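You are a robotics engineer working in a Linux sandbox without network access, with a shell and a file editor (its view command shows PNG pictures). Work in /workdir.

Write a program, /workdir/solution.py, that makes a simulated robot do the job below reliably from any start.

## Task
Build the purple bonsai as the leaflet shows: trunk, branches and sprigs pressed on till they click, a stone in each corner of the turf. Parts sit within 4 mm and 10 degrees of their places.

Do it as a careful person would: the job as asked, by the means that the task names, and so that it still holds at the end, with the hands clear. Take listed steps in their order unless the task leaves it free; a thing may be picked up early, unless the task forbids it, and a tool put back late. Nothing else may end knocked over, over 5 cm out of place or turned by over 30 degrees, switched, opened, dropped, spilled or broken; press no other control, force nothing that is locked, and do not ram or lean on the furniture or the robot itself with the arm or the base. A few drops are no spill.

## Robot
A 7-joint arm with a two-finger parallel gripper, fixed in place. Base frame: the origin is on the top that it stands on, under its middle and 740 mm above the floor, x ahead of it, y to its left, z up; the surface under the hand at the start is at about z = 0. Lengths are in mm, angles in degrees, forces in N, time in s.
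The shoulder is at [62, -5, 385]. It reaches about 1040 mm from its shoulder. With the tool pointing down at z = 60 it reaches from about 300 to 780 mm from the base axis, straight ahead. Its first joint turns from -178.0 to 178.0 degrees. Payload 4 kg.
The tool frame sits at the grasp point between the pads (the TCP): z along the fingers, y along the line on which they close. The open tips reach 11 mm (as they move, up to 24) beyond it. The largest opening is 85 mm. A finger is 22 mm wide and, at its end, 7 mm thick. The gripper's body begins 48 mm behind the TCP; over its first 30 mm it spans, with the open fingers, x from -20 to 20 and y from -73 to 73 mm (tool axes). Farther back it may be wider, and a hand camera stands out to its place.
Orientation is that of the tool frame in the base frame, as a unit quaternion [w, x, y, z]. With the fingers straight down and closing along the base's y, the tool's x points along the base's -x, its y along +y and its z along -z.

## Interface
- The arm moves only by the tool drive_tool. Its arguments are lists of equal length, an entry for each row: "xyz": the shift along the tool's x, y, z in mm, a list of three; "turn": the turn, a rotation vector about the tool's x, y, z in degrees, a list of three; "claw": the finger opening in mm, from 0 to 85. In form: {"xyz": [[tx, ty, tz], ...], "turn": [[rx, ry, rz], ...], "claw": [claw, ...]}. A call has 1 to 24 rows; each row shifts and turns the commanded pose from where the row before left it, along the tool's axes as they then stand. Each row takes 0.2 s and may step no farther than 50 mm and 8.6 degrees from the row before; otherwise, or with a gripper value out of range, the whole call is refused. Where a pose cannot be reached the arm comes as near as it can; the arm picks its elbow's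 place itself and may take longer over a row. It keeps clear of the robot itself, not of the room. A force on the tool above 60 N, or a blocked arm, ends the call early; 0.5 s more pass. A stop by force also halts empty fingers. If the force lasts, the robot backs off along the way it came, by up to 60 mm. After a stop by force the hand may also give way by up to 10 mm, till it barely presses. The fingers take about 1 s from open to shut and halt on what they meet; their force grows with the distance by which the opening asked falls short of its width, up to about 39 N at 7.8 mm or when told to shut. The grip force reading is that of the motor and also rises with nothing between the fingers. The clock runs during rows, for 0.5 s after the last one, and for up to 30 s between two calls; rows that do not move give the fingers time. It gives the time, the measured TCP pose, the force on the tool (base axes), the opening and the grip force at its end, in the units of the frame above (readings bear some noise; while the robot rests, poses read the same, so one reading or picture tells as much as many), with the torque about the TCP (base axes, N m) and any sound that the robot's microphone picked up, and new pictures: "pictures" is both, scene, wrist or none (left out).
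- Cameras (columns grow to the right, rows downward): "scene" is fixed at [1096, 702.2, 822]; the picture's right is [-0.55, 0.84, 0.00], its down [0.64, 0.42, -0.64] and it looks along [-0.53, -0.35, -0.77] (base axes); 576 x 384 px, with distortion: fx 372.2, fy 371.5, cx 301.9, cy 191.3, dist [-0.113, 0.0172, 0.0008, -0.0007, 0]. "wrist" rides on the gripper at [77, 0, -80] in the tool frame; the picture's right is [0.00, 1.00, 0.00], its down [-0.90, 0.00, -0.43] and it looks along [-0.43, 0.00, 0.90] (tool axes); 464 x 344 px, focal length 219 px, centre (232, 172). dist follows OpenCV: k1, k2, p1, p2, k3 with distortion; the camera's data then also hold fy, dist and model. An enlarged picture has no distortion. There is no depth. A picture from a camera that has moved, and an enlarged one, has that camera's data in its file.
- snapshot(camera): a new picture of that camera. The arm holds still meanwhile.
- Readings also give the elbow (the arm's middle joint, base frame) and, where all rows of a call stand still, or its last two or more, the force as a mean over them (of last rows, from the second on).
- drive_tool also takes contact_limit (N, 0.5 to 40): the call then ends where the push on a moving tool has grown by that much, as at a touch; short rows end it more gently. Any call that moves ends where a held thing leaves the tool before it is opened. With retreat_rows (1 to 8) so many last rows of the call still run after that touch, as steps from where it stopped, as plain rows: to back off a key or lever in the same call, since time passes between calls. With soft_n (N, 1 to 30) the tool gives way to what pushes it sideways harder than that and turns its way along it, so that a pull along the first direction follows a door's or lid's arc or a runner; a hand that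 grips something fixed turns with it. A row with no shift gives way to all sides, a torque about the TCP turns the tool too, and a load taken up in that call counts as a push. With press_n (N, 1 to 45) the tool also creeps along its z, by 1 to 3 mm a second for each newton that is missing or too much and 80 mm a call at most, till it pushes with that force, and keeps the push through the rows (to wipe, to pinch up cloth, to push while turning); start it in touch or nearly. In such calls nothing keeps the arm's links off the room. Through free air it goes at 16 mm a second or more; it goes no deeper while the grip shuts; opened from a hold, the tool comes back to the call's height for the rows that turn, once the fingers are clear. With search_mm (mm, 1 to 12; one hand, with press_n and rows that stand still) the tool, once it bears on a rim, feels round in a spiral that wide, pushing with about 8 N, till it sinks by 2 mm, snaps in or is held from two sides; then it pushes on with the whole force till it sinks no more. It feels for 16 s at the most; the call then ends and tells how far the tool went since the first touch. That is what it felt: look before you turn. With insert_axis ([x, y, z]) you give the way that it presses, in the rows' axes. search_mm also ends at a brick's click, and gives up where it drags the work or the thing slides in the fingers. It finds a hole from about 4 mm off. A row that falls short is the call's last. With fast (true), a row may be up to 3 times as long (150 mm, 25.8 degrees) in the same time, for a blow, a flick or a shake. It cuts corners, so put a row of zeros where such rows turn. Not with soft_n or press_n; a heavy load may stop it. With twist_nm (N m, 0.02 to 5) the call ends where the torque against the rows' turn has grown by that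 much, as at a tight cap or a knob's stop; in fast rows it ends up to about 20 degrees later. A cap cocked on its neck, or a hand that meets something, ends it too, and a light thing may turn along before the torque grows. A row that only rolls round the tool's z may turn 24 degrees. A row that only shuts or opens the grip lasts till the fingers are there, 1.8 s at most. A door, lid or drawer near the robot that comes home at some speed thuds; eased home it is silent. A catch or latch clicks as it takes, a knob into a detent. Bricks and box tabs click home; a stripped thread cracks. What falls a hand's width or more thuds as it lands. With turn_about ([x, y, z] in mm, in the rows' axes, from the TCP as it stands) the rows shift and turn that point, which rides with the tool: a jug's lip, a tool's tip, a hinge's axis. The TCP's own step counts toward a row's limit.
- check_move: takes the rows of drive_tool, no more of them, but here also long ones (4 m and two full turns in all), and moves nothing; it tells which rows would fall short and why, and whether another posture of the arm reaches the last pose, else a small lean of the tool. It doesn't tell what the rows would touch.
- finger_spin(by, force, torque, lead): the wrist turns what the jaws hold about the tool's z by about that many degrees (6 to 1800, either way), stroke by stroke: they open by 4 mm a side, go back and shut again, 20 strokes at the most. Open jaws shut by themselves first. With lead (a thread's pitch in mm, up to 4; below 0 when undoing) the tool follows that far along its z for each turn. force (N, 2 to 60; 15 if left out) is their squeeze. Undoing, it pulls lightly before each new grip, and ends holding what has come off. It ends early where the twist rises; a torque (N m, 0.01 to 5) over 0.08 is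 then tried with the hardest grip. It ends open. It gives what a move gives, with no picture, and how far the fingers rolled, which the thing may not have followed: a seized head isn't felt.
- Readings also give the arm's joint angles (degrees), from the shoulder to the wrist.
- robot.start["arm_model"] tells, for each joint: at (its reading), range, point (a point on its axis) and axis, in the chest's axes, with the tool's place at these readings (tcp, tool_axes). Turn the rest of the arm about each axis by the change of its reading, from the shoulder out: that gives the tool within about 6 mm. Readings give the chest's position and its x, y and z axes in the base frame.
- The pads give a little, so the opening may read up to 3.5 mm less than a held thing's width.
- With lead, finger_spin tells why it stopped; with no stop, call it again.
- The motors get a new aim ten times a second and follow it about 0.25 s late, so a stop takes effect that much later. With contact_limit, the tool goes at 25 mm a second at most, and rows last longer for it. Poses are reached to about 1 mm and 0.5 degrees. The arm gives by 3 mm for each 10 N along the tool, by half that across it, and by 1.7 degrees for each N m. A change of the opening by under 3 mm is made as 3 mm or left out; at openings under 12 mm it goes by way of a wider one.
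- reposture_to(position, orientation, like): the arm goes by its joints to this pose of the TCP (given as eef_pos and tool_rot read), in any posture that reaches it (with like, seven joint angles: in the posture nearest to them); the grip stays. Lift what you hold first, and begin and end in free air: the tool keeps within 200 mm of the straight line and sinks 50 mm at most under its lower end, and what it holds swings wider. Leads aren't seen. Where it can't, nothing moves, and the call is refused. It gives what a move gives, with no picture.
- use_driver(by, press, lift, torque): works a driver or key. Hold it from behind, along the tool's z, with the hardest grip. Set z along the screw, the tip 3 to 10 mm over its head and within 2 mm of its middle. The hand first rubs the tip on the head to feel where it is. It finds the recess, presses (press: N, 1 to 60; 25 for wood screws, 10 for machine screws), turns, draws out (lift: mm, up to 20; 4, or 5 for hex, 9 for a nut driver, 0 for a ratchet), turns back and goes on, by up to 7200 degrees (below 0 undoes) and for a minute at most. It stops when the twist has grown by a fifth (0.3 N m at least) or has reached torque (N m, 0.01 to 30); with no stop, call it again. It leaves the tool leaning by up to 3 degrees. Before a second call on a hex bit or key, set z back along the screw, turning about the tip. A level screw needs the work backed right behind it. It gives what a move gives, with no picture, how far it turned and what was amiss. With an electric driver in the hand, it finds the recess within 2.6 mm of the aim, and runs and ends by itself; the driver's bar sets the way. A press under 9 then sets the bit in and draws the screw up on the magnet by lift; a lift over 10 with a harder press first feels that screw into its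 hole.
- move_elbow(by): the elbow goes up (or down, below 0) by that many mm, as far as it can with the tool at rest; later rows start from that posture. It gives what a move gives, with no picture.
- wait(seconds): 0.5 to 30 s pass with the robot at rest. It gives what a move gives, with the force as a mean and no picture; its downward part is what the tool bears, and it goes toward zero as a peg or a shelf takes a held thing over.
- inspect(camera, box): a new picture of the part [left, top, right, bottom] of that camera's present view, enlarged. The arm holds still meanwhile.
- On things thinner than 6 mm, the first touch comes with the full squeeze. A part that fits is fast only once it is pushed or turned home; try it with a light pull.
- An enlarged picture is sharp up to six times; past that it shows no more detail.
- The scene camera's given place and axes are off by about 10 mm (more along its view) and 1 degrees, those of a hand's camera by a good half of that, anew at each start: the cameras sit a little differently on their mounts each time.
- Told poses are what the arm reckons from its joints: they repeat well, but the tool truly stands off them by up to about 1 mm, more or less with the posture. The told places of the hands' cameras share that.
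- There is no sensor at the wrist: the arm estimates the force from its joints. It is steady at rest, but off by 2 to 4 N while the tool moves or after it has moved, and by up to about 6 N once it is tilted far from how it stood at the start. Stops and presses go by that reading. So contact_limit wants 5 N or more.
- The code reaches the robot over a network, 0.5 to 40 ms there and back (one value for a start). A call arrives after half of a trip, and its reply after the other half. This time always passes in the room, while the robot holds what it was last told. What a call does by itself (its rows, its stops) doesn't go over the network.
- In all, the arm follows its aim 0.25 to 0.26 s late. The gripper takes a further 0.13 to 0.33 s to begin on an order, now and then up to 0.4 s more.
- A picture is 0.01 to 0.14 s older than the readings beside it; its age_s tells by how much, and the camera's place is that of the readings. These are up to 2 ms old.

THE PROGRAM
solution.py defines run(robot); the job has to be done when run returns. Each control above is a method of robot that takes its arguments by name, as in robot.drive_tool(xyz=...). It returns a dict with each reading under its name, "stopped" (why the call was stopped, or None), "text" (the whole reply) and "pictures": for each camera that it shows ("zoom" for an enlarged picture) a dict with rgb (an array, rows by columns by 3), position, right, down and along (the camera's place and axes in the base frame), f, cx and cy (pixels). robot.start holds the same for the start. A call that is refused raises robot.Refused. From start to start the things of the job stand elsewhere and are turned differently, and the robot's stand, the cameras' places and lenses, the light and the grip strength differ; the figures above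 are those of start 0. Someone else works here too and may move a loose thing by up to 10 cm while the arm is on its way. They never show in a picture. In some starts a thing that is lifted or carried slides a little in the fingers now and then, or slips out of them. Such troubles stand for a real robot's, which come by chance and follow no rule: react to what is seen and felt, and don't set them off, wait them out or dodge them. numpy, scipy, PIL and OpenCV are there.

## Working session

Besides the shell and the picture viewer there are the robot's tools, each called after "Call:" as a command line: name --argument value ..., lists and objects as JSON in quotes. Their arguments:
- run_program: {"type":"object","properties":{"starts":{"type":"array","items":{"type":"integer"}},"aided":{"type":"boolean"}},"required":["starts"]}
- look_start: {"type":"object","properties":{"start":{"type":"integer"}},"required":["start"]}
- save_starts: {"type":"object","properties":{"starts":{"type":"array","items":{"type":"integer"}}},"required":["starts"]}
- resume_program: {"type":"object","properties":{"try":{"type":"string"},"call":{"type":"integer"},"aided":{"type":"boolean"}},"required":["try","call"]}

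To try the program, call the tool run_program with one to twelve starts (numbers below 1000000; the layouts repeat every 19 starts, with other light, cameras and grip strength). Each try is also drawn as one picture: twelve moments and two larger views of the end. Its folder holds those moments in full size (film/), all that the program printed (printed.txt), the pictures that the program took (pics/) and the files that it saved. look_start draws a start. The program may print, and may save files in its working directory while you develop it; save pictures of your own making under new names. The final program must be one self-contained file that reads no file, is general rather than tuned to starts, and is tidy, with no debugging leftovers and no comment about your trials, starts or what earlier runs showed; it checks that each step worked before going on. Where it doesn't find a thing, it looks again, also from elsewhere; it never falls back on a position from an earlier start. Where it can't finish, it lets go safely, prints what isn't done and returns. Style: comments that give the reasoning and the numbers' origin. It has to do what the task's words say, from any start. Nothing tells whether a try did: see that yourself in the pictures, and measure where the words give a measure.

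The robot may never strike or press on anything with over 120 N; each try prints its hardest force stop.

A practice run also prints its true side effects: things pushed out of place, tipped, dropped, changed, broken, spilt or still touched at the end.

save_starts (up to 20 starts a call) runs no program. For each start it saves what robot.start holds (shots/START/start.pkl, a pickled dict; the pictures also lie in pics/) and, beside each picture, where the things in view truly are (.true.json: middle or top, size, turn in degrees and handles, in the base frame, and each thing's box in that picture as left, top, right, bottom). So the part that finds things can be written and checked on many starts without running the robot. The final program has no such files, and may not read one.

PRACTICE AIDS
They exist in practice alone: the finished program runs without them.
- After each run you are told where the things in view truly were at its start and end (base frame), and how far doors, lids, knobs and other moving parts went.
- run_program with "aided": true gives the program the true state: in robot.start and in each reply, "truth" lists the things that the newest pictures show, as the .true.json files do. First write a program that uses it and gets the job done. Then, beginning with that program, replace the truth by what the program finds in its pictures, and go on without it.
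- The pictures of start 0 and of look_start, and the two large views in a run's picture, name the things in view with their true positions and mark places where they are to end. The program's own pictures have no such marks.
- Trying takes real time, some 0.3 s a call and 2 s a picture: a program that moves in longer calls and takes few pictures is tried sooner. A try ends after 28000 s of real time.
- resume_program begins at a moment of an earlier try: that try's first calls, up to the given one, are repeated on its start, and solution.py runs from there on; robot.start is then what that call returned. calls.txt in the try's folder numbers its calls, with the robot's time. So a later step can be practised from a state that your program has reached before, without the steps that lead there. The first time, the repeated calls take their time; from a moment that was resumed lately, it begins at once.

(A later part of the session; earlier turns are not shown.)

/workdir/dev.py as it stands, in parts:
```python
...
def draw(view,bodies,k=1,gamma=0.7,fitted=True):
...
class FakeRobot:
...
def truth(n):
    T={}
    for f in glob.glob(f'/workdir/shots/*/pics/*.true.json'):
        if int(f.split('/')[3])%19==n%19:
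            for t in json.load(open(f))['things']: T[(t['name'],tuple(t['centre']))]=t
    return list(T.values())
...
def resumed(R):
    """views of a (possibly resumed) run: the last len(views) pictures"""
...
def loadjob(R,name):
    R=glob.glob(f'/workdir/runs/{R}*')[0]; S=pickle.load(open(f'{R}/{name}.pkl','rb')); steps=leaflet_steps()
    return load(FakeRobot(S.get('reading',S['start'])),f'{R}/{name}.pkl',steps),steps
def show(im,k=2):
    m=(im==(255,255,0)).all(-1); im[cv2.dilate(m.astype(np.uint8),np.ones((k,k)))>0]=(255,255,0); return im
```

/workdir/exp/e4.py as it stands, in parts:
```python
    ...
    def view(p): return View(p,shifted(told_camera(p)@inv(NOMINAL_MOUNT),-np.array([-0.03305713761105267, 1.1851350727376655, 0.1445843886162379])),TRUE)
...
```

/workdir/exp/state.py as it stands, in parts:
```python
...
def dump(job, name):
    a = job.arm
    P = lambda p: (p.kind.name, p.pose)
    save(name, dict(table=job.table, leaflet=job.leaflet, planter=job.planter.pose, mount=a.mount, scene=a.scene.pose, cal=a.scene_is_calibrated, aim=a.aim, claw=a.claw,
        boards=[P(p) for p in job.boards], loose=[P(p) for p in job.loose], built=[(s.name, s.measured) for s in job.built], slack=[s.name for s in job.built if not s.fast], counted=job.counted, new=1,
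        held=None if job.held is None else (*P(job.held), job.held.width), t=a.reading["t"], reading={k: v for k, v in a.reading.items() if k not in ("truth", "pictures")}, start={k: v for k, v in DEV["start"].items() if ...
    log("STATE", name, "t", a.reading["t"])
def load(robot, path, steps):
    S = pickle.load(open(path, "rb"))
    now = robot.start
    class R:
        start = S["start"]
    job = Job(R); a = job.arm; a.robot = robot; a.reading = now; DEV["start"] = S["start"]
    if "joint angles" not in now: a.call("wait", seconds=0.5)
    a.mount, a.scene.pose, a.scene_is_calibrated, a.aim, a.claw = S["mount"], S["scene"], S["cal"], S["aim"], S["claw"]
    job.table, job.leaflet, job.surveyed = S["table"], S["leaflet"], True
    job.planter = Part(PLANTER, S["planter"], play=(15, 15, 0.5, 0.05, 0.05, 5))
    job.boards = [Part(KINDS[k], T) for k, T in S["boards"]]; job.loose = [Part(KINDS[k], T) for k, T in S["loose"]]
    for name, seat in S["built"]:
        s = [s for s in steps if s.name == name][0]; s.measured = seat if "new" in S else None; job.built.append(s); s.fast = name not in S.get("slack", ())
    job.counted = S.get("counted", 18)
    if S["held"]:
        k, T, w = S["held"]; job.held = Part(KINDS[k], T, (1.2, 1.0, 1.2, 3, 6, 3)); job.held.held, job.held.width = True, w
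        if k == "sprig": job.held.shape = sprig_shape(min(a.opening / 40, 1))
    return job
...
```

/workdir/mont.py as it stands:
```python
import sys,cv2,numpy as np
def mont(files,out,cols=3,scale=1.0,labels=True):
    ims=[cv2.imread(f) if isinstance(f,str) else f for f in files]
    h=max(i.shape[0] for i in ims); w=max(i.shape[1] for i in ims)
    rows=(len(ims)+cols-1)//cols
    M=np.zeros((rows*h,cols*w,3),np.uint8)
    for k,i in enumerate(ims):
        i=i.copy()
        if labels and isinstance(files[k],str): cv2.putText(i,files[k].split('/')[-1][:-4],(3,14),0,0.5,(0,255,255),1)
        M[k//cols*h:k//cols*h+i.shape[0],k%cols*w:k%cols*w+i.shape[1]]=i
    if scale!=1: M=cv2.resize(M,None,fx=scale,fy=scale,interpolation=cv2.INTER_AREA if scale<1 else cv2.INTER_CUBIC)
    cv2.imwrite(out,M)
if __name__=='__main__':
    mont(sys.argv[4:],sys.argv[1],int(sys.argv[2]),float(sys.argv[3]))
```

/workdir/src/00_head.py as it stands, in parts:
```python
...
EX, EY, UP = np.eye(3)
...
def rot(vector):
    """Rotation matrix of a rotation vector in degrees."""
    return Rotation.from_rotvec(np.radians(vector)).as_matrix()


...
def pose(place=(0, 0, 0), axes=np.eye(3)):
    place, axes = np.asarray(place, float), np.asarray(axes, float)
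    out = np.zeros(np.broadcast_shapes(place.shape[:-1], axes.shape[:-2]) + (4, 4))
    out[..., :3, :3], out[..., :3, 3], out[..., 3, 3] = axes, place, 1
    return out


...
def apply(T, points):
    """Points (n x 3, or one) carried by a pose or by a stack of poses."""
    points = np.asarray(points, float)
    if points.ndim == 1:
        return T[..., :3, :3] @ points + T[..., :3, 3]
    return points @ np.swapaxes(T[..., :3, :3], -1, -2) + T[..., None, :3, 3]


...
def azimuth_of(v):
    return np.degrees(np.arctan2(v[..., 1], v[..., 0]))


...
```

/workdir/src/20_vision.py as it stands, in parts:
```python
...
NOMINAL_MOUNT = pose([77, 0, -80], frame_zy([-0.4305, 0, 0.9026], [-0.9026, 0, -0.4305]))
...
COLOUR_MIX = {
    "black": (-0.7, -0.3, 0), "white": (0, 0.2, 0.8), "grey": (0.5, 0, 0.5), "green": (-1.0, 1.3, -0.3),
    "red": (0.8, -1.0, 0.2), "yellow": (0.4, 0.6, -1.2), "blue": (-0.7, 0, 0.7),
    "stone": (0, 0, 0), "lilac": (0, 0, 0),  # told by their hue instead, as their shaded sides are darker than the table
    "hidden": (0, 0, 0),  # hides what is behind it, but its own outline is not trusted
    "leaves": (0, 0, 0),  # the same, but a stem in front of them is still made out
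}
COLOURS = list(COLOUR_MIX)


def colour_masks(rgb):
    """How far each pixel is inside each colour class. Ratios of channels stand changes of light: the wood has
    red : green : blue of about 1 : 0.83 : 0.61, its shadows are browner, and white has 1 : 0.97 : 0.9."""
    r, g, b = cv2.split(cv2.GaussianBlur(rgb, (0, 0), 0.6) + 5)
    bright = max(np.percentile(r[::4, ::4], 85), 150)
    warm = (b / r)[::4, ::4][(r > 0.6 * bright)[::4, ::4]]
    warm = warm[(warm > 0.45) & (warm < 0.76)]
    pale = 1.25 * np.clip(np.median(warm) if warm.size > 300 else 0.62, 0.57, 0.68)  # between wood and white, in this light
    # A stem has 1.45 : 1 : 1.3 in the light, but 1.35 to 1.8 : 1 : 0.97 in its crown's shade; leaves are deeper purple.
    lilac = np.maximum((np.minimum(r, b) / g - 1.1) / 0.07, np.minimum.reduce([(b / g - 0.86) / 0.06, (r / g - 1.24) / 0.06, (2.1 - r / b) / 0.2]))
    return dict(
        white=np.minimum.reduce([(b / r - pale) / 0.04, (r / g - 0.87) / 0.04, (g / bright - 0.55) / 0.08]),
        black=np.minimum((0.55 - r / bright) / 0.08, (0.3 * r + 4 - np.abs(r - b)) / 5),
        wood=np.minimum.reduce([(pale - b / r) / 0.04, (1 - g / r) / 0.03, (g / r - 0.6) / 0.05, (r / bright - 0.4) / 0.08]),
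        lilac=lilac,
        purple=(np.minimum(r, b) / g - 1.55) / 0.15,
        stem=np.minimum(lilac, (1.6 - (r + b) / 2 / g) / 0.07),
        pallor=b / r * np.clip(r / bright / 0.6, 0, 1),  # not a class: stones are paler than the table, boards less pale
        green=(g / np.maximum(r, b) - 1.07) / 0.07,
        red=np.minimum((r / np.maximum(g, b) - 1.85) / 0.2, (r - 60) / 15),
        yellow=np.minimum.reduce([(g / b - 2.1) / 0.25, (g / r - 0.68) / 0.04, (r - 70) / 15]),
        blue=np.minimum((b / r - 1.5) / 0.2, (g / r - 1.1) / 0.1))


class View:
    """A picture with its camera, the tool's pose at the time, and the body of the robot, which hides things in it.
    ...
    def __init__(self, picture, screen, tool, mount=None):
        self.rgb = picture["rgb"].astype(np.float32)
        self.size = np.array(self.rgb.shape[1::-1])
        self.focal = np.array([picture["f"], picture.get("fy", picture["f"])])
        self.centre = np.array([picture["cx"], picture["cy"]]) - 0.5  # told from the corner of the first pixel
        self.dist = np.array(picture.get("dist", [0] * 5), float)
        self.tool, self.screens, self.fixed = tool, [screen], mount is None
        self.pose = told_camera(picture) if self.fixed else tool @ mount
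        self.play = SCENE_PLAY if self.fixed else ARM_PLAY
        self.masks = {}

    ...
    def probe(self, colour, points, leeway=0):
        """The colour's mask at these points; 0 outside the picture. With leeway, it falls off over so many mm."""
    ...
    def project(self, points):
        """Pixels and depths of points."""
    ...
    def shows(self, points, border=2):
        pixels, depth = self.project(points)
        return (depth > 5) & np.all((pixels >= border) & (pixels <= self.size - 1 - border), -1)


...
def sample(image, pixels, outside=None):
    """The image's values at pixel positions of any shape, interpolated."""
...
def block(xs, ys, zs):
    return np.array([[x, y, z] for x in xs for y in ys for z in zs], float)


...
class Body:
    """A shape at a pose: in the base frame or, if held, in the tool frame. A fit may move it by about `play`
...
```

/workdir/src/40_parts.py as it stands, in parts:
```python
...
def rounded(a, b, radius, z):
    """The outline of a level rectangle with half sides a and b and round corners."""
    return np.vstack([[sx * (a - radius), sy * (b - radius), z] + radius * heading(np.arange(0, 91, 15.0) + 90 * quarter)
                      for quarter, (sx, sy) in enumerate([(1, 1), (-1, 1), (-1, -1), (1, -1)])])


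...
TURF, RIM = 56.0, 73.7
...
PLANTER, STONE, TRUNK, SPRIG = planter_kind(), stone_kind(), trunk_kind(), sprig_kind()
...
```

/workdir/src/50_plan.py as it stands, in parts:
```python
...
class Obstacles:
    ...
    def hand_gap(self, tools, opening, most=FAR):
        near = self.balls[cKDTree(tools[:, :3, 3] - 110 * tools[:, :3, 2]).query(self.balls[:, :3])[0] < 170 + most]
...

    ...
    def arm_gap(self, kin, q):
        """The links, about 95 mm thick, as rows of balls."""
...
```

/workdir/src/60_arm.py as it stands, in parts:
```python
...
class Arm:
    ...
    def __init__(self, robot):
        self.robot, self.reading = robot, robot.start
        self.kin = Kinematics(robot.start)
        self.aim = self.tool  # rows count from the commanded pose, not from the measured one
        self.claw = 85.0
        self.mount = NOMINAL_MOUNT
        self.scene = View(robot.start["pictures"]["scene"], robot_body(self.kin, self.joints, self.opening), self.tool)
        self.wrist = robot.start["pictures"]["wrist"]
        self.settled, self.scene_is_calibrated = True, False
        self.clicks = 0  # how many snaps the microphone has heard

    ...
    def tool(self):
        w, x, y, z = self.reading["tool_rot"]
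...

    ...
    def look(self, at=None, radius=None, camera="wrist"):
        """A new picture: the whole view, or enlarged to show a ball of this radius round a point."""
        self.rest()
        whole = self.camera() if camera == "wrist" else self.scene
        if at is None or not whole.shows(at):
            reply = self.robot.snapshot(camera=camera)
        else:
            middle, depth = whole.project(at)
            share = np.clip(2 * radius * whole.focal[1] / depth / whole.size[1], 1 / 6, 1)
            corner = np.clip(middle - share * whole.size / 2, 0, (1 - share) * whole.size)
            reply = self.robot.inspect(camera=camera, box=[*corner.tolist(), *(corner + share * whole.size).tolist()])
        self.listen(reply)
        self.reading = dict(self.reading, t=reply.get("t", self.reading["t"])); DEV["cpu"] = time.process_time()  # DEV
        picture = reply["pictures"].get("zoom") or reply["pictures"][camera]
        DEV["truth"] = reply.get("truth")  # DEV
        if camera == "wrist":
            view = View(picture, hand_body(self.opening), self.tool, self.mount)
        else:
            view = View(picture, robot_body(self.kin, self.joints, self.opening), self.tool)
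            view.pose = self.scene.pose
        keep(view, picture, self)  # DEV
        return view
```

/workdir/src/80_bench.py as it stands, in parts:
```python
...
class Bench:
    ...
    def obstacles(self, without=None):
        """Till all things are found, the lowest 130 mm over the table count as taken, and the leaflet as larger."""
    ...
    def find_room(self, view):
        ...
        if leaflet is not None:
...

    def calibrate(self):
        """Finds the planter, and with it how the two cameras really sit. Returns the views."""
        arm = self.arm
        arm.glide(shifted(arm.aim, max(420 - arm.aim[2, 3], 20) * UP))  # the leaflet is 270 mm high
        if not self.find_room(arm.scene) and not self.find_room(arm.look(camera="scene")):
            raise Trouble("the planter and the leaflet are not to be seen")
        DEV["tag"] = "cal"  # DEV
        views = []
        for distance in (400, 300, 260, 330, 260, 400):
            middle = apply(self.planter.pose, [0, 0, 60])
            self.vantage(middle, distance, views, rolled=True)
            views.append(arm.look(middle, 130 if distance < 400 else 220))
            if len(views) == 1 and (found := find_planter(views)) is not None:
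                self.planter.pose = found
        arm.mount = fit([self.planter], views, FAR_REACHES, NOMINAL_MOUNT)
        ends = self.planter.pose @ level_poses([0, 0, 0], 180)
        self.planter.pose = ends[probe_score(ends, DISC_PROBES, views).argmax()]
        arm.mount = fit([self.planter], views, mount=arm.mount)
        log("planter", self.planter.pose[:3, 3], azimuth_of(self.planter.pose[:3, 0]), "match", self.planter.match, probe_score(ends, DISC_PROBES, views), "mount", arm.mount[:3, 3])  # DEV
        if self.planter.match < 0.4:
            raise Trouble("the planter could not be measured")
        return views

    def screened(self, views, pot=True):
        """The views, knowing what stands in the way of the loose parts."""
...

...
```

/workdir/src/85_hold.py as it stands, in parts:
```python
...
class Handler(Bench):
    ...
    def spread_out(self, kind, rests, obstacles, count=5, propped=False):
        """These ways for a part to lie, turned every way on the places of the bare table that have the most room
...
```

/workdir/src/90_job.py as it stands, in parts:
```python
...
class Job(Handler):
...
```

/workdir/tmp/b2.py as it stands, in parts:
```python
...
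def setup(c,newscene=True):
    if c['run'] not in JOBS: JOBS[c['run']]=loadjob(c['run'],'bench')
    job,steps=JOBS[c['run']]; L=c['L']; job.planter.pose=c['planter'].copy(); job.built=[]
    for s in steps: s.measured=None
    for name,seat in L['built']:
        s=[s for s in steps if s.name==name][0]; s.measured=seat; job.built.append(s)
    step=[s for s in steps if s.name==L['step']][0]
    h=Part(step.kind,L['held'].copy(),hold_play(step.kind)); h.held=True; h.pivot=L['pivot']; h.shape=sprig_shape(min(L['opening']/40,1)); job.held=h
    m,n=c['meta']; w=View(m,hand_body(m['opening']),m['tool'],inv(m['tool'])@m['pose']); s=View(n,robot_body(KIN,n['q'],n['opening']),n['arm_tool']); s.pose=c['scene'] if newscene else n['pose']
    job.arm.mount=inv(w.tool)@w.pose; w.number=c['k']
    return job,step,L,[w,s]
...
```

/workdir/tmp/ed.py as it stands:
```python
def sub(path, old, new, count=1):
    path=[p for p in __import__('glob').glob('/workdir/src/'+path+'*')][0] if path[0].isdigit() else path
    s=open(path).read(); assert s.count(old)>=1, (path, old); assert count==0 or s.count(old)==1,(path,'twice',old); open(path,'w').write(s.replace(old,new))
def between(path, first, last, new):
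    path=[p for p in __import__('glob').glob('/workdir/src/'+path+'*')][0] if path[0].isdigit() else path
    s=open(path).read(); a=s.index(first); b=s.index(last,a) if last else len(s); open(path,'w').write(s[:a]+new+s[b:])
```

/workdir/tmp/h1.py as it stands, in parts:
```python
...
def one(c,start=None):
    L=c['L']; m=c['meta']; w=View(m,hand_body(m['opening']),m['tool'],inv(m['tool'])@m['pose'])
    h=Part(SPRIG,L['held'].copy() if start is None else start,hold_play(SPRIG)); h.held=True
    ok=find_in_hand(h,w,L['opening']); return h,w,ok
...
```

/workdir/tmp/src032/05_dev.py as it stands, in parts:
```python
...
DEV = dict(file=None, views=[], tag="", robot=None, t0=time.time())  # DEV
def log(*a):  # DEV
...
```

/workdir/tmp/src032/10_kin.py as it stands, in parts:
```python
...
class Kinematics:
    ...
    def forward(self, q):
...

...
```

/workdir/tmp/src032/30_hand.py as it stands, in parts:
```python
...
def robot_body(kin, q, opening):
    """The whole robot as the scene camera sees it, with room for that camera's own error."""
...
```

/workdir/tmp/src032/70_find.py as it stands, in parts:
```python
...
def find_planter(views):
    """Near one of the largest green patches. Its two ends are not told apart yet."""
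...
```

```bash
cd /workdir && cat > tmp/x1.py <<'EOF'
from dev import *
job,steps=loadjob('033_start25','trouble0'); k=job.kin
print(k.forward([-36,70,-1,24,21,34,-56])[:3,3], k.forward(job.arm.joints)[:3,3], job.arm.joints, job.arm.reading['text'][:600])
t=time.time()
for count in (5,12,35):
    r,c=job.spread_out(TRUNK,TRUNK.rests,job.obstacles(),count); print(count,len(r),time.time()-t)
import re
# misses of hops in all runs
M=[]
for f in glob.glob('runs/03[23]_*/log.txt'):
    L=open(f).read().splitlines()
    for a,b in zip(L,L[1:]):
        if ' dq ' in b and 'reposture_to' in a:
            g=[np.array(x.split(),float) for x in re.findall(r'\[([^\]]*)\]',b)]; M.append(np.r_[np.abs(g[0]).max(),g[2][3]])
M=np.array(M); print(len(M)); 
for lo,hi in ((0,25),(25,30),(30,40),(40,200)): m=M[(M[:,1]>=lo)&(M[:,1]<hi)]; print(lo,hi,len(m),np.percentile(m[:,0],(50,90,100)) if len(m) else '')
EOF
python tmp/x1.py; grep -n "reposture" runs/033_start25/calls.txt | tail -2 | cut -c1-400
```

```text
[ 799.92 -604.56  326.81] [ 799.33 -606.34  346.73] [-35.7  69.6   0.7  21.5  18.3  36.4 -54.7] t: 411.4
eef_pos: [799.5, -606.2, 347.2]
tool_rot: [0.073, 0.676, -0.576, 0.455]
ft_force: [-1.2, -3.4, 2.6]
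moment: [0.39, -0.25, 0.53]
grip_width: 20.7
gripper_force: 35.6
joint angles: [-35.7, 69.6, 0.7, 21.5, 18.3, 36.4, -54.7]
elbow: [377.0, -234.1, 532.1]
chest position: [-0.2, -0.0, 384.8]
chest axes: [[1.0, 0.0, 0.0001], [0.0, 1.0, -0.0001], [-0.0001, 0.0001, 1.0]]
5 0 0.05657649040222168
12 170 0.11356639862060547
35 427 0.36272406578063965
4952
0 25 21 [2. 3. 4.]
25 30 27 [1.  2.4 5. ]
30 40 161 [1. 3. 6.]
40 200 4743 [ 1.  3. 32.]
244:244 398.7 s reposture_to
255:255 411.4 s reposture_to
```

```bash
cd /workdir && awk '$1>=85 && $1<=165' runs/033_start37/log.txt | cut -c1-150 | awk '{k=$2; if(k=="route" && $3=="None"){n++} else print}' | head -40; grep -c "route None" runs/033_start37/log.txt; sed -n 1,93p src/70_find.py
```

```text
  85 planter [272.1 494.   -0.1] -58.20685319555355 match 0.7896414342629482 [-11.8  11.7] mount [ 77.3  -4.8 -80.2]
  85 route 1 miss 0.0 [ 59.  12.   0. 118. -18.  70. -77.] False
  86 reposture_to {} -> t128 [105.3, 244.6, 315.8] F[0.8, 1.0, -0.7] w85.2 
  86    dq [-2.  0. -2. -0.  0. -0. -0.] dt 2.7 [  54.    6.   -4.  121.  -11.   30. -112.] [ 59.  12.   0. 118. -18.  70. -77.]
  87 wait {'seconds': 0.5} -> t129 [105.3, 244.6, 315.8] F[0.8, 1.0, -0.7] w85.2 
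  87 picture 13 near f219
  88 route 1 miss 0.0 [ 88.  15.   0. 106. -11.  73.  65.] False
  89 reposture_to {} -> t132 [88.1, 262.3, 319.1] F[-0.6, 0.6, -0.2] w85.2 
  89    dq [-2.  0. -2.  0.  0. -0. -0.] dt 2.5 [ 57.  12.  -2. 118. -17.  70. -78.] [ 65.  13.  -1. 115. -16.  71. -42.]
  91 reposture_to {} -> t134 [67.8, 279.5, 323.4] F[2.0, 1.3, 0.4] w85.2 
  91    dq [-2.  0. -3. -0.  0. -0. -1.] dt 2.5 [ 63.  13.  -4. 115. -15.  70. -42.] [ 72.  13.  -1. 112. -14.  71.  -6.]
  92 reposture_to {} -> t137 [42.8, 295.4, 328.3] F[-1.1, 0.3, -0.1] w85.2 
  92    dq [ 1. -0.  1.  0. -0. -0.  0.] dt 2.6 [ 70.  14.  -4. 112. -14.  71.  -7.] [ 80.  14.  -0. 109. -13.  72.  30.]
  92    REFUSED hop [ 81.   14.2   0.5 108.9 -12.7  72.2  29.8] [ 87.7  15.2   0.1 105.9 -11.   73.1  65.3]
  92    REFUSED hop [ 81.   14.2   0.5 108.9 -12.7  72.2  29.8] [ 84.4  14.7   0.3 107.4 -11.9  72.6  47.5]
  93 reposture_to {} -> t138 [35.8, 299.7, 329.5] F[-0.1, 0.9, 0.0] w85.2 
  93    dq [-2.  0. -2. -0.  1.  0. -1.] dt 1.1 [ 81.  14.   0. 109. -13.  72.  30.] [ 83.  14.   0. 108. -12.  72.  39.]
  93    REFUSED hop [ 80.9  14.7  -2.  107.8 -11.6  72.5  37.5] [ 84.4  14.7   0.3 107.4 -11.9  72.6  47.5]
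  93 route 1 miss 0.0 [ 66.  29. -52.  98.  12.  78.  56.] False
  94 reposture_to {} -> t140 [2.5, 302.6, 321.1] F[-0.2, -0.1, 0.0] w85.2 
  94    dq [-1.  0. -1.  0.  0. -0. -0.] dt 1.8 [ 81.  15.  -2. 108. -12.  72.  38.] [ 73.  22. -27. 103.   0.  75.  47.]
  95 reposture_to {} -> t142 [-36.6, 322.7, 333.7] F[-1.5, 2.5, -0.7] w85.2 
  95    dq [ 0.  0. -0. -0.  0.  0. -0.] dt 1.8 [ 72.  22. -28. 103.   1.  75.  46.] [ 66.  29. -52.  98.  12.  78.  56.]
  96 wait {'seconds': 0.5} -> t142 [-36.6, 321.8, 334.2] F[-0.6, 3.2, -0.8] w85.2 
  96 picture 14 near f219
 163 TROUBLE no place to look from
24
# ---------------------------------------------------------------- finding things
# A thing is first found by probes, points that should (weight > 0) or should not show a colour; then its outline is fitted.

def probe_score(poses, probes, views):
    return sum(weight * view.probe(colour, apply(poses, points)).mean(-1) for view in views for colour, points, weight in probes)


def climb(poses, rate, play, pivot=np.zeros(3), seeds=8, rounds=7, tries=50):
    """Betters the best of these poses by ever smaller random steps. Returns poses and scores, the best first."""
    random = np.random.default_rng(0)
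    scores = np.concatenate([rate(poses[k:k + 4000]) for k in range(0, len(poses), 4000)])
    poses = poses[np.argsort(-scores)[:seeds]]
    for k in range(rounds):
        six = random.normal(size=(len(poses), tries, 6)) * play * 0.7 ** k
        six[:, 0] = 0
        turns = rot(six[..., 3:].reshape(-1, 3)).reshape(len(poses), tries, 3, 3) @ poses[:, None, :3, :3]
        tried = pose(apply(poses, pivot)[:, None] + six[..., :3] - turns @ pivot, turns)
        scores = rate(tried.reshape(-1, 4, 4)).reshape(len(poses), tries)
        poses, scores = tried[np.arange(len(poses)), scores.argmax(1)], scores.max(1)
    order = np.argsort(-scores)
    return poses[order], scores[order]


def distinct(poses, count, mm, degrees):
    """The first few poses that differ from each other."""
    kept = []
    for T in poses:
        if len(kept) < count and all(np.any(np.greater(gap(T, other), (mm, degrees))) for other in kept):
            kept.append(T)
    return kept


def level_poses(places, turn_step):
    """Upright poses at each of these places, turned every way."""
    turns = axis_turns(UP, np.arange(0, 360, turn_step))
    return pose(np.reshape(places, (-1, 1, 3)), turns).reshape(-1, 4, 4)


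def around(place, reach, step):
    ticks = np.arange(-reach, reach + 1, step)
    return place + block(ticks, ticks, [0])


def sheet(across, up):
    """Points on the leaflet, which leans back by 30 degrees. Its origin is the middle of its lower edge; it faces -y."""
    return block(across, [0], up) @ np.array([EX, EY, heading(90, 60)])


def edge_probes(points, outward, steps):
    """Wood on the inside of an edge, and none outside it."""
    return [("wood", np.vstack([points + side * step * np.asarray(outward) for step in steps]), -0.5 * side) for side in (-1, 1)]


# The leaflet is 421 x 306 mm and stands about 460 mm behind the table's front edge, nearly square to it.
LEAFLET_PROBES = [("white", sheet(np.linspace(-196, 196, 9), np.linspace(16, 294, 7)), 1.0),
                  ("white", np.vstack([sheet((-226, 226), np.linspace(0, 306, 7)), sheet(np.linspace(-210, 210, 9), (-12, 322))]), -0.7),
                  *edge_probes(block(np.linspace(-450, 450, 13), [-460], [0]), -EY, (25, 45, 70))]
# The table is 1280 x 700 mm. Its origin is the middle of its front edge; the robot stands at its +x end.
TABLE_HALF, TABLE_DEPTH = 640.0, 700.0
TABLE_PROBES = [*edge_probes(block(np.linspace(-600, 600, 25), [0], [0]), -EY, (4, 10, 20, 40)),
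                *edge_probes(block([TABLE_HALF], np.linspace(30, 250, 6), [0]), EX, (8, 20, 50, 100)),
                *edge_probes(block([-TABLE_HALF], np.linspace(30, 600, 12), [0]), -EX, (8, 20, 50, 100))]
PLANTER_PROBES = [("green", block(np.linspace(-88, 88, 8), (-42, -26, 26, 42), [60]), 1.0),
                  ("white", np.vstack([block(np.linspace(-100, 100, 9), (-65.5, 65.5), [RIM]), block((-110.5, 110.5), (-40, 0, 40), [RIM])]), 1.0),
                  ("green", rounded(125, 80, 20, RIM), -0.5)]
DISC_PROBES = [("green", block((-25, -21, -17), (-6, 0, 6), [64.6]), -1.0), ("green", block((17, 21, 25), (-6, 0, 6), [62]), 1.0)]


def find_planter(views):
    """Near one of the largest green patches. Its two ends are not told apart yet."""
    places = [place * [1, 1, 0] for view in views for place in view.on_level(view.blobs("green", 60)[0][:4], 60)
              if 200 < norm(place[:2]) < 1000]
    if not places:
        return None
    poses, scores = climb(level_poses([around(place, 30, 15) for place in places], 12),
                          lambda T: probe_score(T, PLANTER_PROBES, views), np.array([10, 10, 0, 0, 0, 6]), seeds=16, rounds=9)
    return poses[0] if scores[0] > 1.2 else None


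def find_leaflet(views, planter):
    """It stands within 400 mm of the planter and faces it."""
    poses = level_poses(around(planter[:3, 3] * [1, 1, 0], 400, 40), 8)
    seen_from_it = apply(inv(poses), planter[:3, 3])
    poses = poses[(seen_from_it[:, 1] < -60) & (seen_from_it[:, 1] > -460)]
    poses, scores = climb(poses, lambda T: probe_score(T, LEAFLET_PROBES, views), np.array([25, 25, 0, 0, 0, 4]), seeds=16, rounds=9)
    return poses[0] if scores[0] > 0.8 else None


def find_table(views, leaflet):
    poses = leaflet @ pose(block(np.arange(-300, 301, 30), np.arange(-500, -420, 15), [0]))
    return climb(poses, lambda T: probe_score(T, TABLE_PROBES, views), np.array([20, 20, 0, 0, 0, 4]), rounds=9)[0][0]
```

```bash
cd /workdir && cat > tmp/x1.py <<'EOF'
from dev import *
V=resumed('033_start37')
S=pickle.load(open('shots/37/start.pkl','rb')) if os.path.exists('shots/37/start.pkl') else None
print(S is not None)
class R: start=S
job=Job(R); job.find_room(job.arm.scene); print('scene planter',job.planter.pose[:3,3],azimuth_of(job.planter.pose[:3,0]),'leaflet',job.leaflet[:3,3],azimuth_of(job.leaflet[:3,0]),'table',job.table[:3,3],azimuth_of(job.table[:3,0]))
views=[copy(V[k]) for k in range(1,7)]
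for v in views:
    v.pose=v.tool@NOMINAL_MOUNT; v.masks={}
    f=find_planter([v]); print(v.pose[:3,3],None if f is None else (f[:3,3],azimuth_of(f[:3,0])))
f=find_planter(views); print('all',f[:3,3],azimuth_of(f[:3,0]))
b=Body(PLANTER.shape,pose([272,494,0],rot(-58.2*UP)))
ims=[show(draw(v,[b])) for v in views[:3]]; ims.append(cv2.resize(job.arm.scene.rgb[...,::-1].astype(np.uint8),(516,344)))
cv2.imwrite('tmp/a.png',cv2.resize(np.hstack(ims),None,fx=.75,fy=.75,interpolation=cv2.INTER_AREA))
ob=job.obstacles(); q=np.array([[66,29,-52,98,12,78,56.]]); T=job.kin.forward(q)
print('hand',ob.hand_gap(T,85,25),'arm',ob.arm_gap(job.kin,q))
EOF
python tmp/x1.py
```

```text
True
scene planter [264.58 457.77   0.  ] 121.72283777251774 leaflet [347.1 274.    0. ] -132.95955015590232 table [ 23.4  624.48   0.  ] -134.69827884018062
[145.84 526.4  435.68] None
[436.42 457.51 306.66] (array([269.64, 491.41,   0.  ]), np.float64(122.56011000096514))
[264.35 308.51 273.01] (array([269.39, 500.13,   0.  ]), np.float64(-58.49704024817891))
[100.42 363.53 330.25] (array([264.04, 491.88,   0.  ]), np.float64(-59.709092303761494))
[264.56 606.73 273.57] (array([275.13, 484.97,   0.  ]), np.float64(-54.42876261636196))
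[463.72 342.83 387.49] (array([262.84, 496.7 ,   0.  ]), np.float64(-57.722409017421825))
all [265.1 495.6   0. ] -56.33133994279212
hand [25.] arm [40.]
```

View /workdir/tmp/a.png

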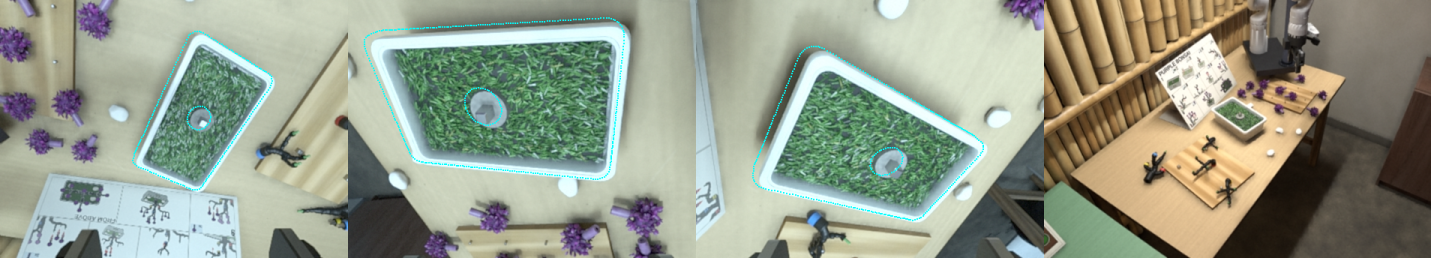

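```bash
cd /workdir && cat > tmp/x2.py <<'EOF'
from dev import *
for R in sorted(glob.glob('runs/03[0-3]_*')):
    run=os.path.basename(R); V=resumed(run); n=int(run.split('start')[1])
    try: t=[t for t in truth(n%19) if 'planter' in t['name']][0]
    except Exception as e: print(run,e); continue
    P=pose([*t['centre'][:2],0],rot(t['yaw']*UP)); out=[]
    ks=[k+1 for k,tag in enumerate(V.tags) if tag=='cal'][:6]; sc=[k+1 for k,tag in enumerate(V.tags) if tag=='scene'][:1]
    for kk in (ks,sc):
        W=[];H=[]
        for k in kk:
            v=V[k]
            for pts,acc in ((np.vstack([rounded(a,a-45,30,0) for a in (150,165,180)]),W),(np.vstack([block(np.linspace(-100,100,30),(-65.5,65.5),[RIM])]),H)):
                p=apply(P,pts); ok=v.shows(p); acc+=list(sample(v.rgb,v.project(p[ok])[0])) if ok.any() else []
        if not W: continue
        W=np.array(W)+5;H=np.array(H)+5; W=W[W[:,0]>np.median(W[:,0])]; H=H[H[:,2]>np.median(H[:,2])]
        out.append('wood %3.0f g%.2f b%.2f white %3.0f g%.2f b%.2f'%(np.median(W[:,0]),np.median(W[:,1]/W[:,0]),np.median(W[:,2]/W[:,0]),np.median(H[:,0]),np.median(H[:,1]/H[:,0]),np.median(H[:,2]/H[:,0])))
    print(run[1:3],'%2d'%n,' | '.join(out))
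EOF
python tmp/x2.py
```

```text
30  0 wood 259 g0.90 b0.67 white 260 g1.00 b0.99 | wood 245 g0.82 b0.59 white 246 g0.82 b0.59
30  1 wood 202 g0.85 b0.62 white 236 g1.00 b0.97 | wood 235 g0.83 b0.61 white 228 g0.84 b0.63
30  2 wood 253 g0.87 b0.68 white 259 g1.00 b1.00 | wood 254 g0.89 b0.69 white 255 g0.89 b0.69
30  5 wood 204 g0.91 b0.70 white 236 g1.06 b1.06 | wood 242 g0.86 b0.62 white 239 g0.87 b0.66
31 26 wood 242 g0.82 b0.60 white 223 g0.96 b0.89 | wood 233 g0.83 b0.59 white 231 g0.83 b0.59
31 27 wood 239 g0.87 b0.64 white 260 g1.00 b0.99 | wood 252 g0.87 b0.65 white 260 g1.00 b1.00
31 30 wood 223 g0.91 b0.74 white 225 g1.05 b1.07 | wood 226 g0.87 b0.69 white 208 g0.86 b0.67
31 32 wood 211 g0.85 b0.61 white 230 g1.01 b0.97 | wood 250 g0.80 b0.54 white 226 g0.91 b0.75
31 33 wood 228 g0.83 b0.63 white 258 g1.00 b0.99 | wood 240 g0.83 b0.62 white 260 g1.00 b1.00
31 34 wood 231 g0.84 b0.63 white 258 g1.00 b1.00 | wood 246 g0.85 b0.63 white 237 g0.85 b0.65
32 22 wood 249 g0.88 b0.66 white 260 g1.00 b1.00 | wood 252 g0.94 b0.74 white 147 g1.08 b1.02
32 28 wood 238 g0.89 b0.67 white 245 g1.00 b0.95 | wood 254 g0.81 b0.57 white 260 g0.98 b0.93
32 29 wood 244 g0.86 b0.65 white 250 g1.00 b0.97 | wood 252 g0.86 b0.66 white 131 g0.85 b0.68
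32 31 wood 198 g0.90 b0.67 white 234 g1.06 b1.05 | wood 232 g0.84 b0.63 white 106 g1.24 b0.83
32 35 wood 257 g0.84 b0.62 white 260 g1.00 b1.00 | wood 231 g0.86 b0.65 white 130 g1.04 b0.96
32 36 wood 241 g0.87 b0.66 white 259 g1.00 b1.00 | wood 232 g0.89 b0.67 white 246 g1.03 b1.03
33 23 wood 218 g0.82 b0.61 white 257 g0.97 b0.93 | wood 218 g0.85 b0.66 white 214 g0.84 b0.66
33 25 wood 216 g0.83 b0.61 white 240 g0.98 b0.95 | wood 232 g0.86 b0.64 white 161 g1.04 b0.96
33 37 wood 208 g1.06 b0.93 white 226 g1.14 b1.14
33 45 wood 218 g0.84 b0.62 white 250 g0.99 b0.95 | wood 217 g0.99 b0.95 white 219 g0.99 b0.95
33 48 wood 239 g0.88 b0.65 white 244 g1.01 b1.01 | wood 238 g0.88 b0.65 white 146 g0.83 b0.60
33 54 wood 236 g0.82 b0.59 white 260 g1.00 b0.96 | wood 224 g0.81 b0.57 white  94 g0.91 b0.78
```

```bash
cd /workdir && cat > tmp/x3.py <<'EOF'
from dev import *
V=resumed('033_start37'); S=pickle.load(open('shots/37/start.pkl','rb'))
ims=[S['pictures']['wrist']['rgb']]+[V[k].rgb.astype(np.uint8) for k in (1,13,14)]
cv2.imwrite('tmp/a.png',cv2.resize(np.hstack(ims)[...,::-1],None,fx=.75,fy=.75,interpolation=cv2.INTER_AREA))
for d in sorted(glob.glob('shots/*'),key=lambda d:int(d[6:])):
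    S=pickle.load(open(d+'/start.pkl','rb')); o=[]
    for cam in ('wrist','scene'):
        im=S['pictures'][cam]['rgb'].astype(float)[::3,::3].reshape(-1,3)+5; im=im[im.sum(1)>np.percentile(im.sum(1),60)]
        o.append('%3.0f g%.2f b%.2f'%(np.median(im[:,0]),np.median(im[:,1]/im[:,0]),np.median(im[:,2]/im[:,0])))
    print(d[6:],' | '.join(o),end='   ;  ')
EOF
python tmp/x3.py
```

```text
0 258 g0.91 b0.71 | 219 g0.81 b0.58   ;  1 202 g0.84 b0.62 | 216 g0.83 b0.60   ;  2 233 g0.86 b0.67 | 227 g0.89 b0.70   ;  3 260 g0.99 b0.76 | 234 g0.84 b0.60   ;  4 194 g0.88 b0.70 | 205 g0.86 b0.64   ;  5 188 g0.91 b0.71 | 233 g0.86 b0.62   ;  6 218 g0.89 b0.71 | 228 g0.86 b0.66   ;  7 162 g0.95 b0.81 | 176 g0.84 b0.61   ;  8 215 g0.97 b0.90 | 211 g0.84 b0.64   ;  9 254 g0.84 b0.64 | 248 g0.84 b0.64   ;  10 222 g0.96 b0.88 | 204 g0.85 b0.62   ;  11 212 g0.85 b0.63 | 217 g0.82 b0.58   ;  12 260 g0.87 b0.63 | 214 g0.83 b0.61   ;  13 229 g0.89 b0.67 | 177 g0.86 b0.63   ;  14 232 g0.90 b0.67 | 258 g0.86 b0.59   ;  15 244 g0.98 b0.89 | 227 g0.86 b0.65   ;  16 248 g0.96 b0.88 | 217 g0.90 b0.72   ;  17 257 g0.86 b0.67 | 233 g0.86 b0.67   ;  18 212 g1.02 b0.96 | 199 g0.88 b0.70   ;  19 249 g0.84 b0.64 | 222 g0.86 b0.65   ;  20 224 g0.92 b0.73 | 233 g0.93 b0.75   ;  21 257 g0.84 b0.63 | 203 g0.81 b0.59   ;  22 238 g0.85 b0.65 | 231 g0.91 b0.71   ;  24 225 g0.85 b0.61 | 259 g0.93 b0.70   ;  31 253 g0.90 b0.68 | 221 g0.84 b0.64   ;  37 195 g1.05 b0.92 | 219 g0.86 b0.65   ;  38 218 g0.89 b0.70 | 210 g0.87 b0.67   ;  57 204 g0.83 b0.64 | 192 g0.83 b0.62   ;  1000 217 g0.87 b0.65 | 198 g0.89 b0.69   ;  1019 226 g0.97 b0.90 | 231 g0.86 b0.65   ;  
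```

View /workdir/tmp/a.png

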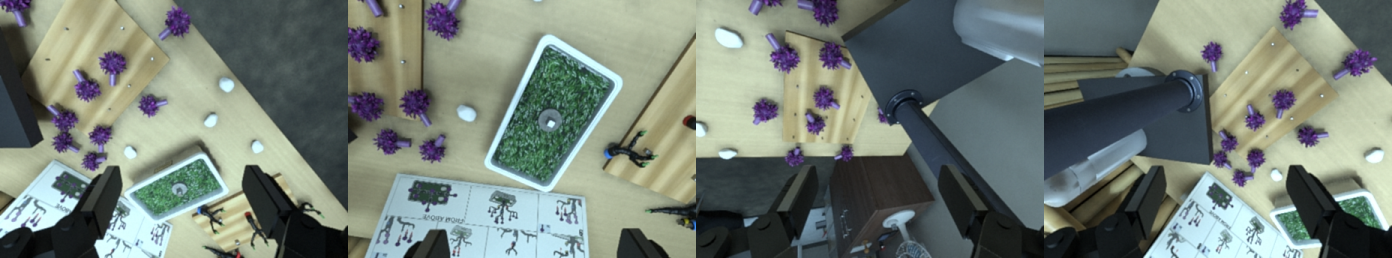

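```bash
cd /workdir && cat > tmp/x3.py <<'EOF'
from dev import *
ims=[]
for n in (7,8,10,15,16,18,1019,20):
    S=pickle.load(open(f'shots/{n}/start.pkl','rb')); ims.append(S['pictures']['wrist']['rgb'])
im=np.vstack([np.hstack(ims[:4]),np.hstack(ims[4:])])
cv2.imwrite('tmp/a.png',cv2.resize(im[...,::-1],None,fx=.6,fy=.6,interpolation=cv2.INTER_AREA))
S=pickle.load(open('shots/37/start.pkl','rb')); print({k:v for k,v in S['pictures']['wrist'].items() if k not in('rgb','position','right','down','along')})
EOF
python tmp/x3.py
```

```text
{'f': 219.1, 'cx': 232.0, 'cy': 172.0, 'age_s': 0.093}
```

View /workdir/tmp/a.png

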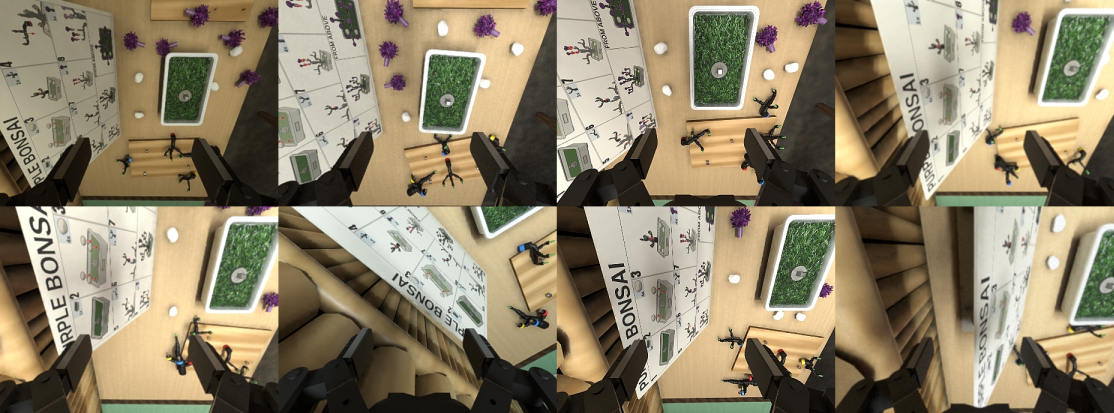

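```bash
cd /workdir && grep -n "def resumed" -B22 -A22 dev.py | cut -c1-240 | sed -n 1,60p
```

```text
91-def start_arm(n): return Arm(FakeRobot(pickle.load(open(f'/workdir/shots/{n}/start.pkl','rb'))))
92-KIN=start_arm(0).kin
93-def truth(n):
94-    T={}
95-    for f in glob.glob(f'/workdir/shots/*/pics/*.true.json'):
96-        if int(f.split('/')[3])%19==n%19:
97-            for t in json.load(open(f))['things']: T[(t['name'],tuple(t['centre']))]=t
98-    return list(T.values())
99-def runviews(R,mount=None,only=None):
100-    R=glob.glob(f'/workdir/runs/{R}*')[0] if not R.startswith('/') else R
101-    M=pickle.load(open(R+'/views.pkl','rb')); F=sorted([f for f in glob.glob(R+'/pics/*.png') if int(os.path.basename(f).split('_')[0])>0],key=lambda f:int(os.path.basename(f).split('_')[0])); V=[]
102-    for k,(m,f) in enumerate(zip(M,F)):
103-        if only is not None and k+1 not in only: V.append(None); continue
104-        p=dict(m,rgb=cv2.imread(f)[...,::-1])
105-        if m['tool'] is None: v=View(p,robot_body(KIN,m['q'],m['opening']),m['arm_tool']); v.pose=m['pose']
106-        else: v=View(p,hand_body(m['opening']),m['tool'],inv(m['tool'])@m['pose'] if mount is None else mount)
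107-        v.tag=m['tag']; v.number=k+1; v.meta=m; V.append(v)
108-    return V
109-SURV={0:'010_start0',3:'010_start3',6:'010_start6',9:'009_start9',10:'010_start10',12:'010_start12',16:'010_start16',18:'010_start18'}
110-def survey(n,R=None):
111-    R='/workdir/runs/'+(R or SURV[n]); B=pickle.load(open(R+'/bench.pkl','rb'))
112-    return B,runviews(R,B['mount'])
113:def resumed(R):
114-    """views of a (possibly resumed) run: the last len(views) pictures"""
115-    R=glob.glob(f'/workdir/runs/{R}*')[0]; M=pickle.load(open(R+'/views.pkl','rb'))
116-    F=sorted([f for f in glob.glob(R+'/pics/*.png') if int(os.path.basename(f).split('_')[0])>0],key=lambda f:int(os.path.basename(f).split('_')[0]))
117-    class L(dict):
118-        def __missing__(s,k):
119-            m=M[k-1]
120-            for f in F[max(k-1+len(F)-len(M)-3,0):]:
121-                rgb=cv2.imread(f)[...,::-1]
122-                if int(rgb.sum())==m['sum']: break
123-            else: raise KeyError(k)
124-            p=dict(m,rgb=rgb)
125-            if m['tool'] is None: v=View(p,robot_body(KIN,m['q'],m['opening']),m['arm_tool']); v.pose=m['pose']
126-            else: v=View(p,hand_body(m['opening']),m['tool'],inv(m['tool'])@m['pose'])
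127-            v.tag=m['tag']; v.number=k; v.meta=m; v.file=f; s[k]=v; return v
128-    V=L(); V.tags=[m['tag'] for m in M]; return V
129-exec(open('/workdir/exp/state.py').read(),globals())
130-def loadjob(R,name):
131-    R=glob.glob(f'/workdir/runs/{R}*')[0]; S=pickle.load(open(f'{R}/{name}.pkl','rb')); steps=leaflet_steps()
132-    return load(FakeRobot(S.get('reading',S['start'])),f'{R}/{name}.pkl',steps),steps
133-def show(im,k=2):
134-    m=(im==(255,255,0)).all(-1); im[cv2.dilate(m.astype(np.uint8),np.ones((k,k)))>0]=(255,255,0); return im
```

```bash
cd /workdir && cat > tmp/e1.py <<'EOF'
from ed import *
sub('20','''def colour_masks(rgb):
    """How far each pixel is inside each colour class. Ratios of channels stand changes of light: the wood has
    red : green : blue of about 1 : 0.83 : 0.61, its shadows are browner, and white has 1 : 0.97 : 0.9."""''','''WOOD = np.array([1, 0.85, 0.63])  # red : green : blue of the lit table, as a camera with no colour cast sees it


def colour_gains(pixels):
    """The factors that take a camera's colour cast away, from pixels that mostly show wood."""
    pixels = pixels[pixels.max(1) < 250] + 5.0
    if len(pixels) < 50:
        return np.ones(3)
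    lit = pixels[pixels.sum(1) >= np.median(pixels.sum(1))]
    gains = WOOD / np.median(lit / lit[:, :1], 0)
    return gains / gains.mean()


def balanced(rgb, gains):
    """A channel at its limit was really brighter still: white has to stay white."""
    out = rgb * np.float32(gains)
    return out + np.clip((rgb - np.float32(243)) / 10, 0, 1) * (out.max(-1, keepdims=True) - out)


def colour_masks(rgb):
    """How far each pixel is inside each colour class. Ratios of channels stand changes of light: the wood's
    shadows are browner than the wood, and white has about 1 : 0.97 : 0.9."""''')
sub('20','''COLOURS = list(COLOUR_MIX)


WOOD''','''COLOURS = list(COLOUR_MIX)
WOOD''')
sub('20','''        self.rgb = picture["rgb"].astype(np.float32)
''','''        self.raw, self.rgb = picture["rgb"], balanced(picture["rgb"], picture.get("gains", 1))
''')
sub('60','''        self.scene = View(robot.start["pictures"]["scene"], robot_body(self.kin, self.joints, self.opening), self.tool)
        self.wrist = robot.start["pictures"]["wrist"]
''','''        scene, self.wrist = (robot.start["pictures"][camera] for camera in ("scene", "wrist"))
        self.gains = dict(scene=colour_gains(scene["rgb"].reshape(-1, 3)), wrist=np.ones(3))  # table and wall are both of wood
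        self.scene = View(dict(scene, gains=self.gains["scene"]), robot_body(self.kin, self.joints, self.opening), self.tool)
''')
sub('60','''picture = reply["pictures"].get("zoom") or reply["pictures"][camera]''','''picture = dict(reply["pictures"].get("zoom") or reply["pictures"][camera], gains=self.gains[camera])''')
sub('80','''            views.append(arm.look(middle, 130 if distance < 400 else 220))
            if len(views) == 1 and (found := find_planter(views)) is not None:
                self.planter.pose = found
''','''            if not views:
                arm.gains["wrist"] = colour_gains(self.table_pixels(arm.look()))
                log("gains", arm.gains["wrist"] * 100, arm.gains["scene"] * 100)  # DEV
            views.append(arm.look(middle, 130 if distance < 400 else 220))
            if len(views) in (1, 3) and (found := find_planter(views)) is not None:
                self.planter.pose = found
''')
sub('80','''    def calibrate(self):''','''    def table_pixels(self, view):
        """What a view shows of the table and the boards round the planter, as the camera gave it."""
        places, inside = self.places(self.planter.pose[:3, 3], 300)
        places = places[~inside & (self.screened([view])[0].probe("open", places) > 0.99)]
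        return sample(view.raw, view.project(places)[0])

    def calibrate(self):''')
sub('/workdir/dev.py','''            p=dict(m,rgb=rgb)
''','''            if 'gains' not in m and R in GAINS: m['gains']=GAINS[R][m['tool'] is None]
            p=dict(m,rgb=rgb)
''')
sub('/workdir/dev.py','def resumed(R):','''GAINS=pickle.load(open('/workdir/tmp/gains.pkl','rb')) if os.path.exists('/workdir/tmp/gains.pkl') and not os.environ.get('RAW') else {}
def resumed(R):''')
sub('/workdir/tmp/b2.py',"m,n=c['meta']; w=","m,n=(dict(x,gains=g) for x,g in zip(c['meta'],GAINS.get('/workdir/runs/'+c['run'],(1,1)))); w=")
sub('/workdir/tmp/h1.py',"m=c['meta']; w=","m=dict(c['meta'],gains=GAINS.get('/workdir/runs/'+c['run'],(1,1))[0]); w=")
sub('/workdir/exp/state.py','mount=a.mount, scene','gains=a.gains, mount=a.mount, scene')
sub('/workdir/exp/state.py','    job.table, job.leaflet, job.surveyed =','    a.gains = S.get("gains", a.gains)\n    job.table, job.leaflet, job.surveyed =')
EOF
cd tmp && python e1.py && cd .. && cat > tmp/x2.py <<'EOF'
from dev import *
G={}
for R in sorted(glob.glob('/workdir/runs/03[0-3]_*')):
    run=os.path.basename(R); V=resumed(run); n=int(run.split('start')[1])
    S=pickle.load(open(R+'/bench.pkl','rb'))['start'] if n!=37 else pickle.load(open('shots/37/start.pkl','rb'))
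    if 'pictures' not in S: print('nopics'); continue
    job=Job(FakeRobot(S)); job.find_room(job.arm.scene); px=job.table_pixels(V[1]); g=colour_gains(px); g2=colour_gains(job.table_pixels(V[6]))
    sc=[k+1 for k,tag in enumerate(V.tags) if tag=='scene'][1:2]
    G[R]=(g,job.arm.gains['scene']); print(run[1:3],'%2d'%n,len(px),(px.max(1)<250).sum(),g,g2,'scene',G[R][1],colour_gains(job.table_pixels(job.arm.scene)))
pickle.dump(G,open('tmp/gains.pkl','wb'))
EOF
RAW=1 python tmp/x2.py
```

```text
30  0 3568 2688 [0.96 1.01 1.03] [0.96 1.01 1.02] scene [0.96 1.01 1.03] [0.97 1.   1.02]
30  1 3085 3085 [0.98 1.   1.02] [0.99 1.   1.01] scene [0.98 1.01 1.02] [0.98 1.01 1.01]
30  2 3148 3055 [1.02 1.01 0.97] [1.03 1.01 0.96] scene [1.08 1.04 0.87] [1.03 1.01 0.96]
30  5 3128 3128 [1.05 0.99 0.96] [1.06 0.99 0.95] scene [1.   0.99 1.01] [1.   0.99 1.  ]
31 26 2887 2865 [0.95 1.   1.05] [0.97 1.   1.03] scene [0.97 1.   1.03] [1.02 0.99 0.99]
31 27 3020 3020 [0.99 0.99 1.02] [1.   0.99 1.  ] scene [1.02 0.99 0.99] [1.02 1.   0.99]
31 30 3385 3293 [1.07 1.01 0.92] [1.07 1.01 0.92] scene [1.03 1.02 0.95] [1.04 1.01 0.94]
31 32 3457 3453 [0.99 0.99 1.02] [0.99 0.99 1.02] scene [0.93 0.99 1.08] [0.92 0.99 1.09]
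31 33 3355 3330 [0.98 1.02 1.  ] [1.   1.01 0.99] scene [0.98 1.01 1.01] [0.99 1.01 1.  ]
31 34 3152 3142 [0.99 1.01 1.  ] [1.   1.01 0.99] scene [0.99 1.   1.  ] [1. 1. 1.]
32 22 3191 3115 [1. 1. 1.] [1.03 1.   0.97] scene [1.06 1.   0.95] [1.07 0.99 0.94]
32 28 3435 3367 [1.02 0.99 0.99] [1.02 0.99 0.99] scene [0.95 1.   1.05] [0.94 1.   1.06]
32 29 3132 3105 [0.99 1.01 0.99] [1.02 1.01 0.98] scene [1.01 1.01 0.98] [1.01 1.01 0.98]
32 31 3343 3343 [1.03 0.98 0.99] [1.04 0.99 0.98] scene [1.   1.01 0.99] [1.01 1.01 0.99]
32 35 3725 3591 [0.98 1.   1.01] [0.98 1.   1.02] scene [1.01 1.   0.99] [1.03 1.   0.97]
32 36 3300 3264 [1.02 1.   0.99] [1.02 1.   0.98] scene [1.02 0.99 0.99] [1.03 0.99 0.98]
33 23 3157 3154 [0.97 1.02 1.01] [0.98 1.02 1.  ] scene [1.01 1.02 0.97] [1.02 1.02 0.96]
33 25 3303 3303 [0.97 1.   1.03] [0.99 1.   1.01] scene [1.01 1.   0.99] [1.02 1.   0.98]
33 37 3206 3123 [1.2  0.97 0.83] [1.2  0.97 0.83] scene [1.02 1.01 0.98] [1.02 1.01 0.98]
33 45 3691 3669 [0.99 1.   1.01] [0.98 1.   1.02] scene [1.01 1.01 0.98] [1.01 1.   0.99]
33 48 2828 2825 [1.   1.   1.01] [1.01 0.99 0.99] scene [1.03 0.99 0.98] [1.05 0.98 0.96]
33 54 3303 3293 [0.95 0.99 1.06] [0.96 1.   1.04] scene [0.95 1.   1.04] [0.95 0.99 1.06]
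```

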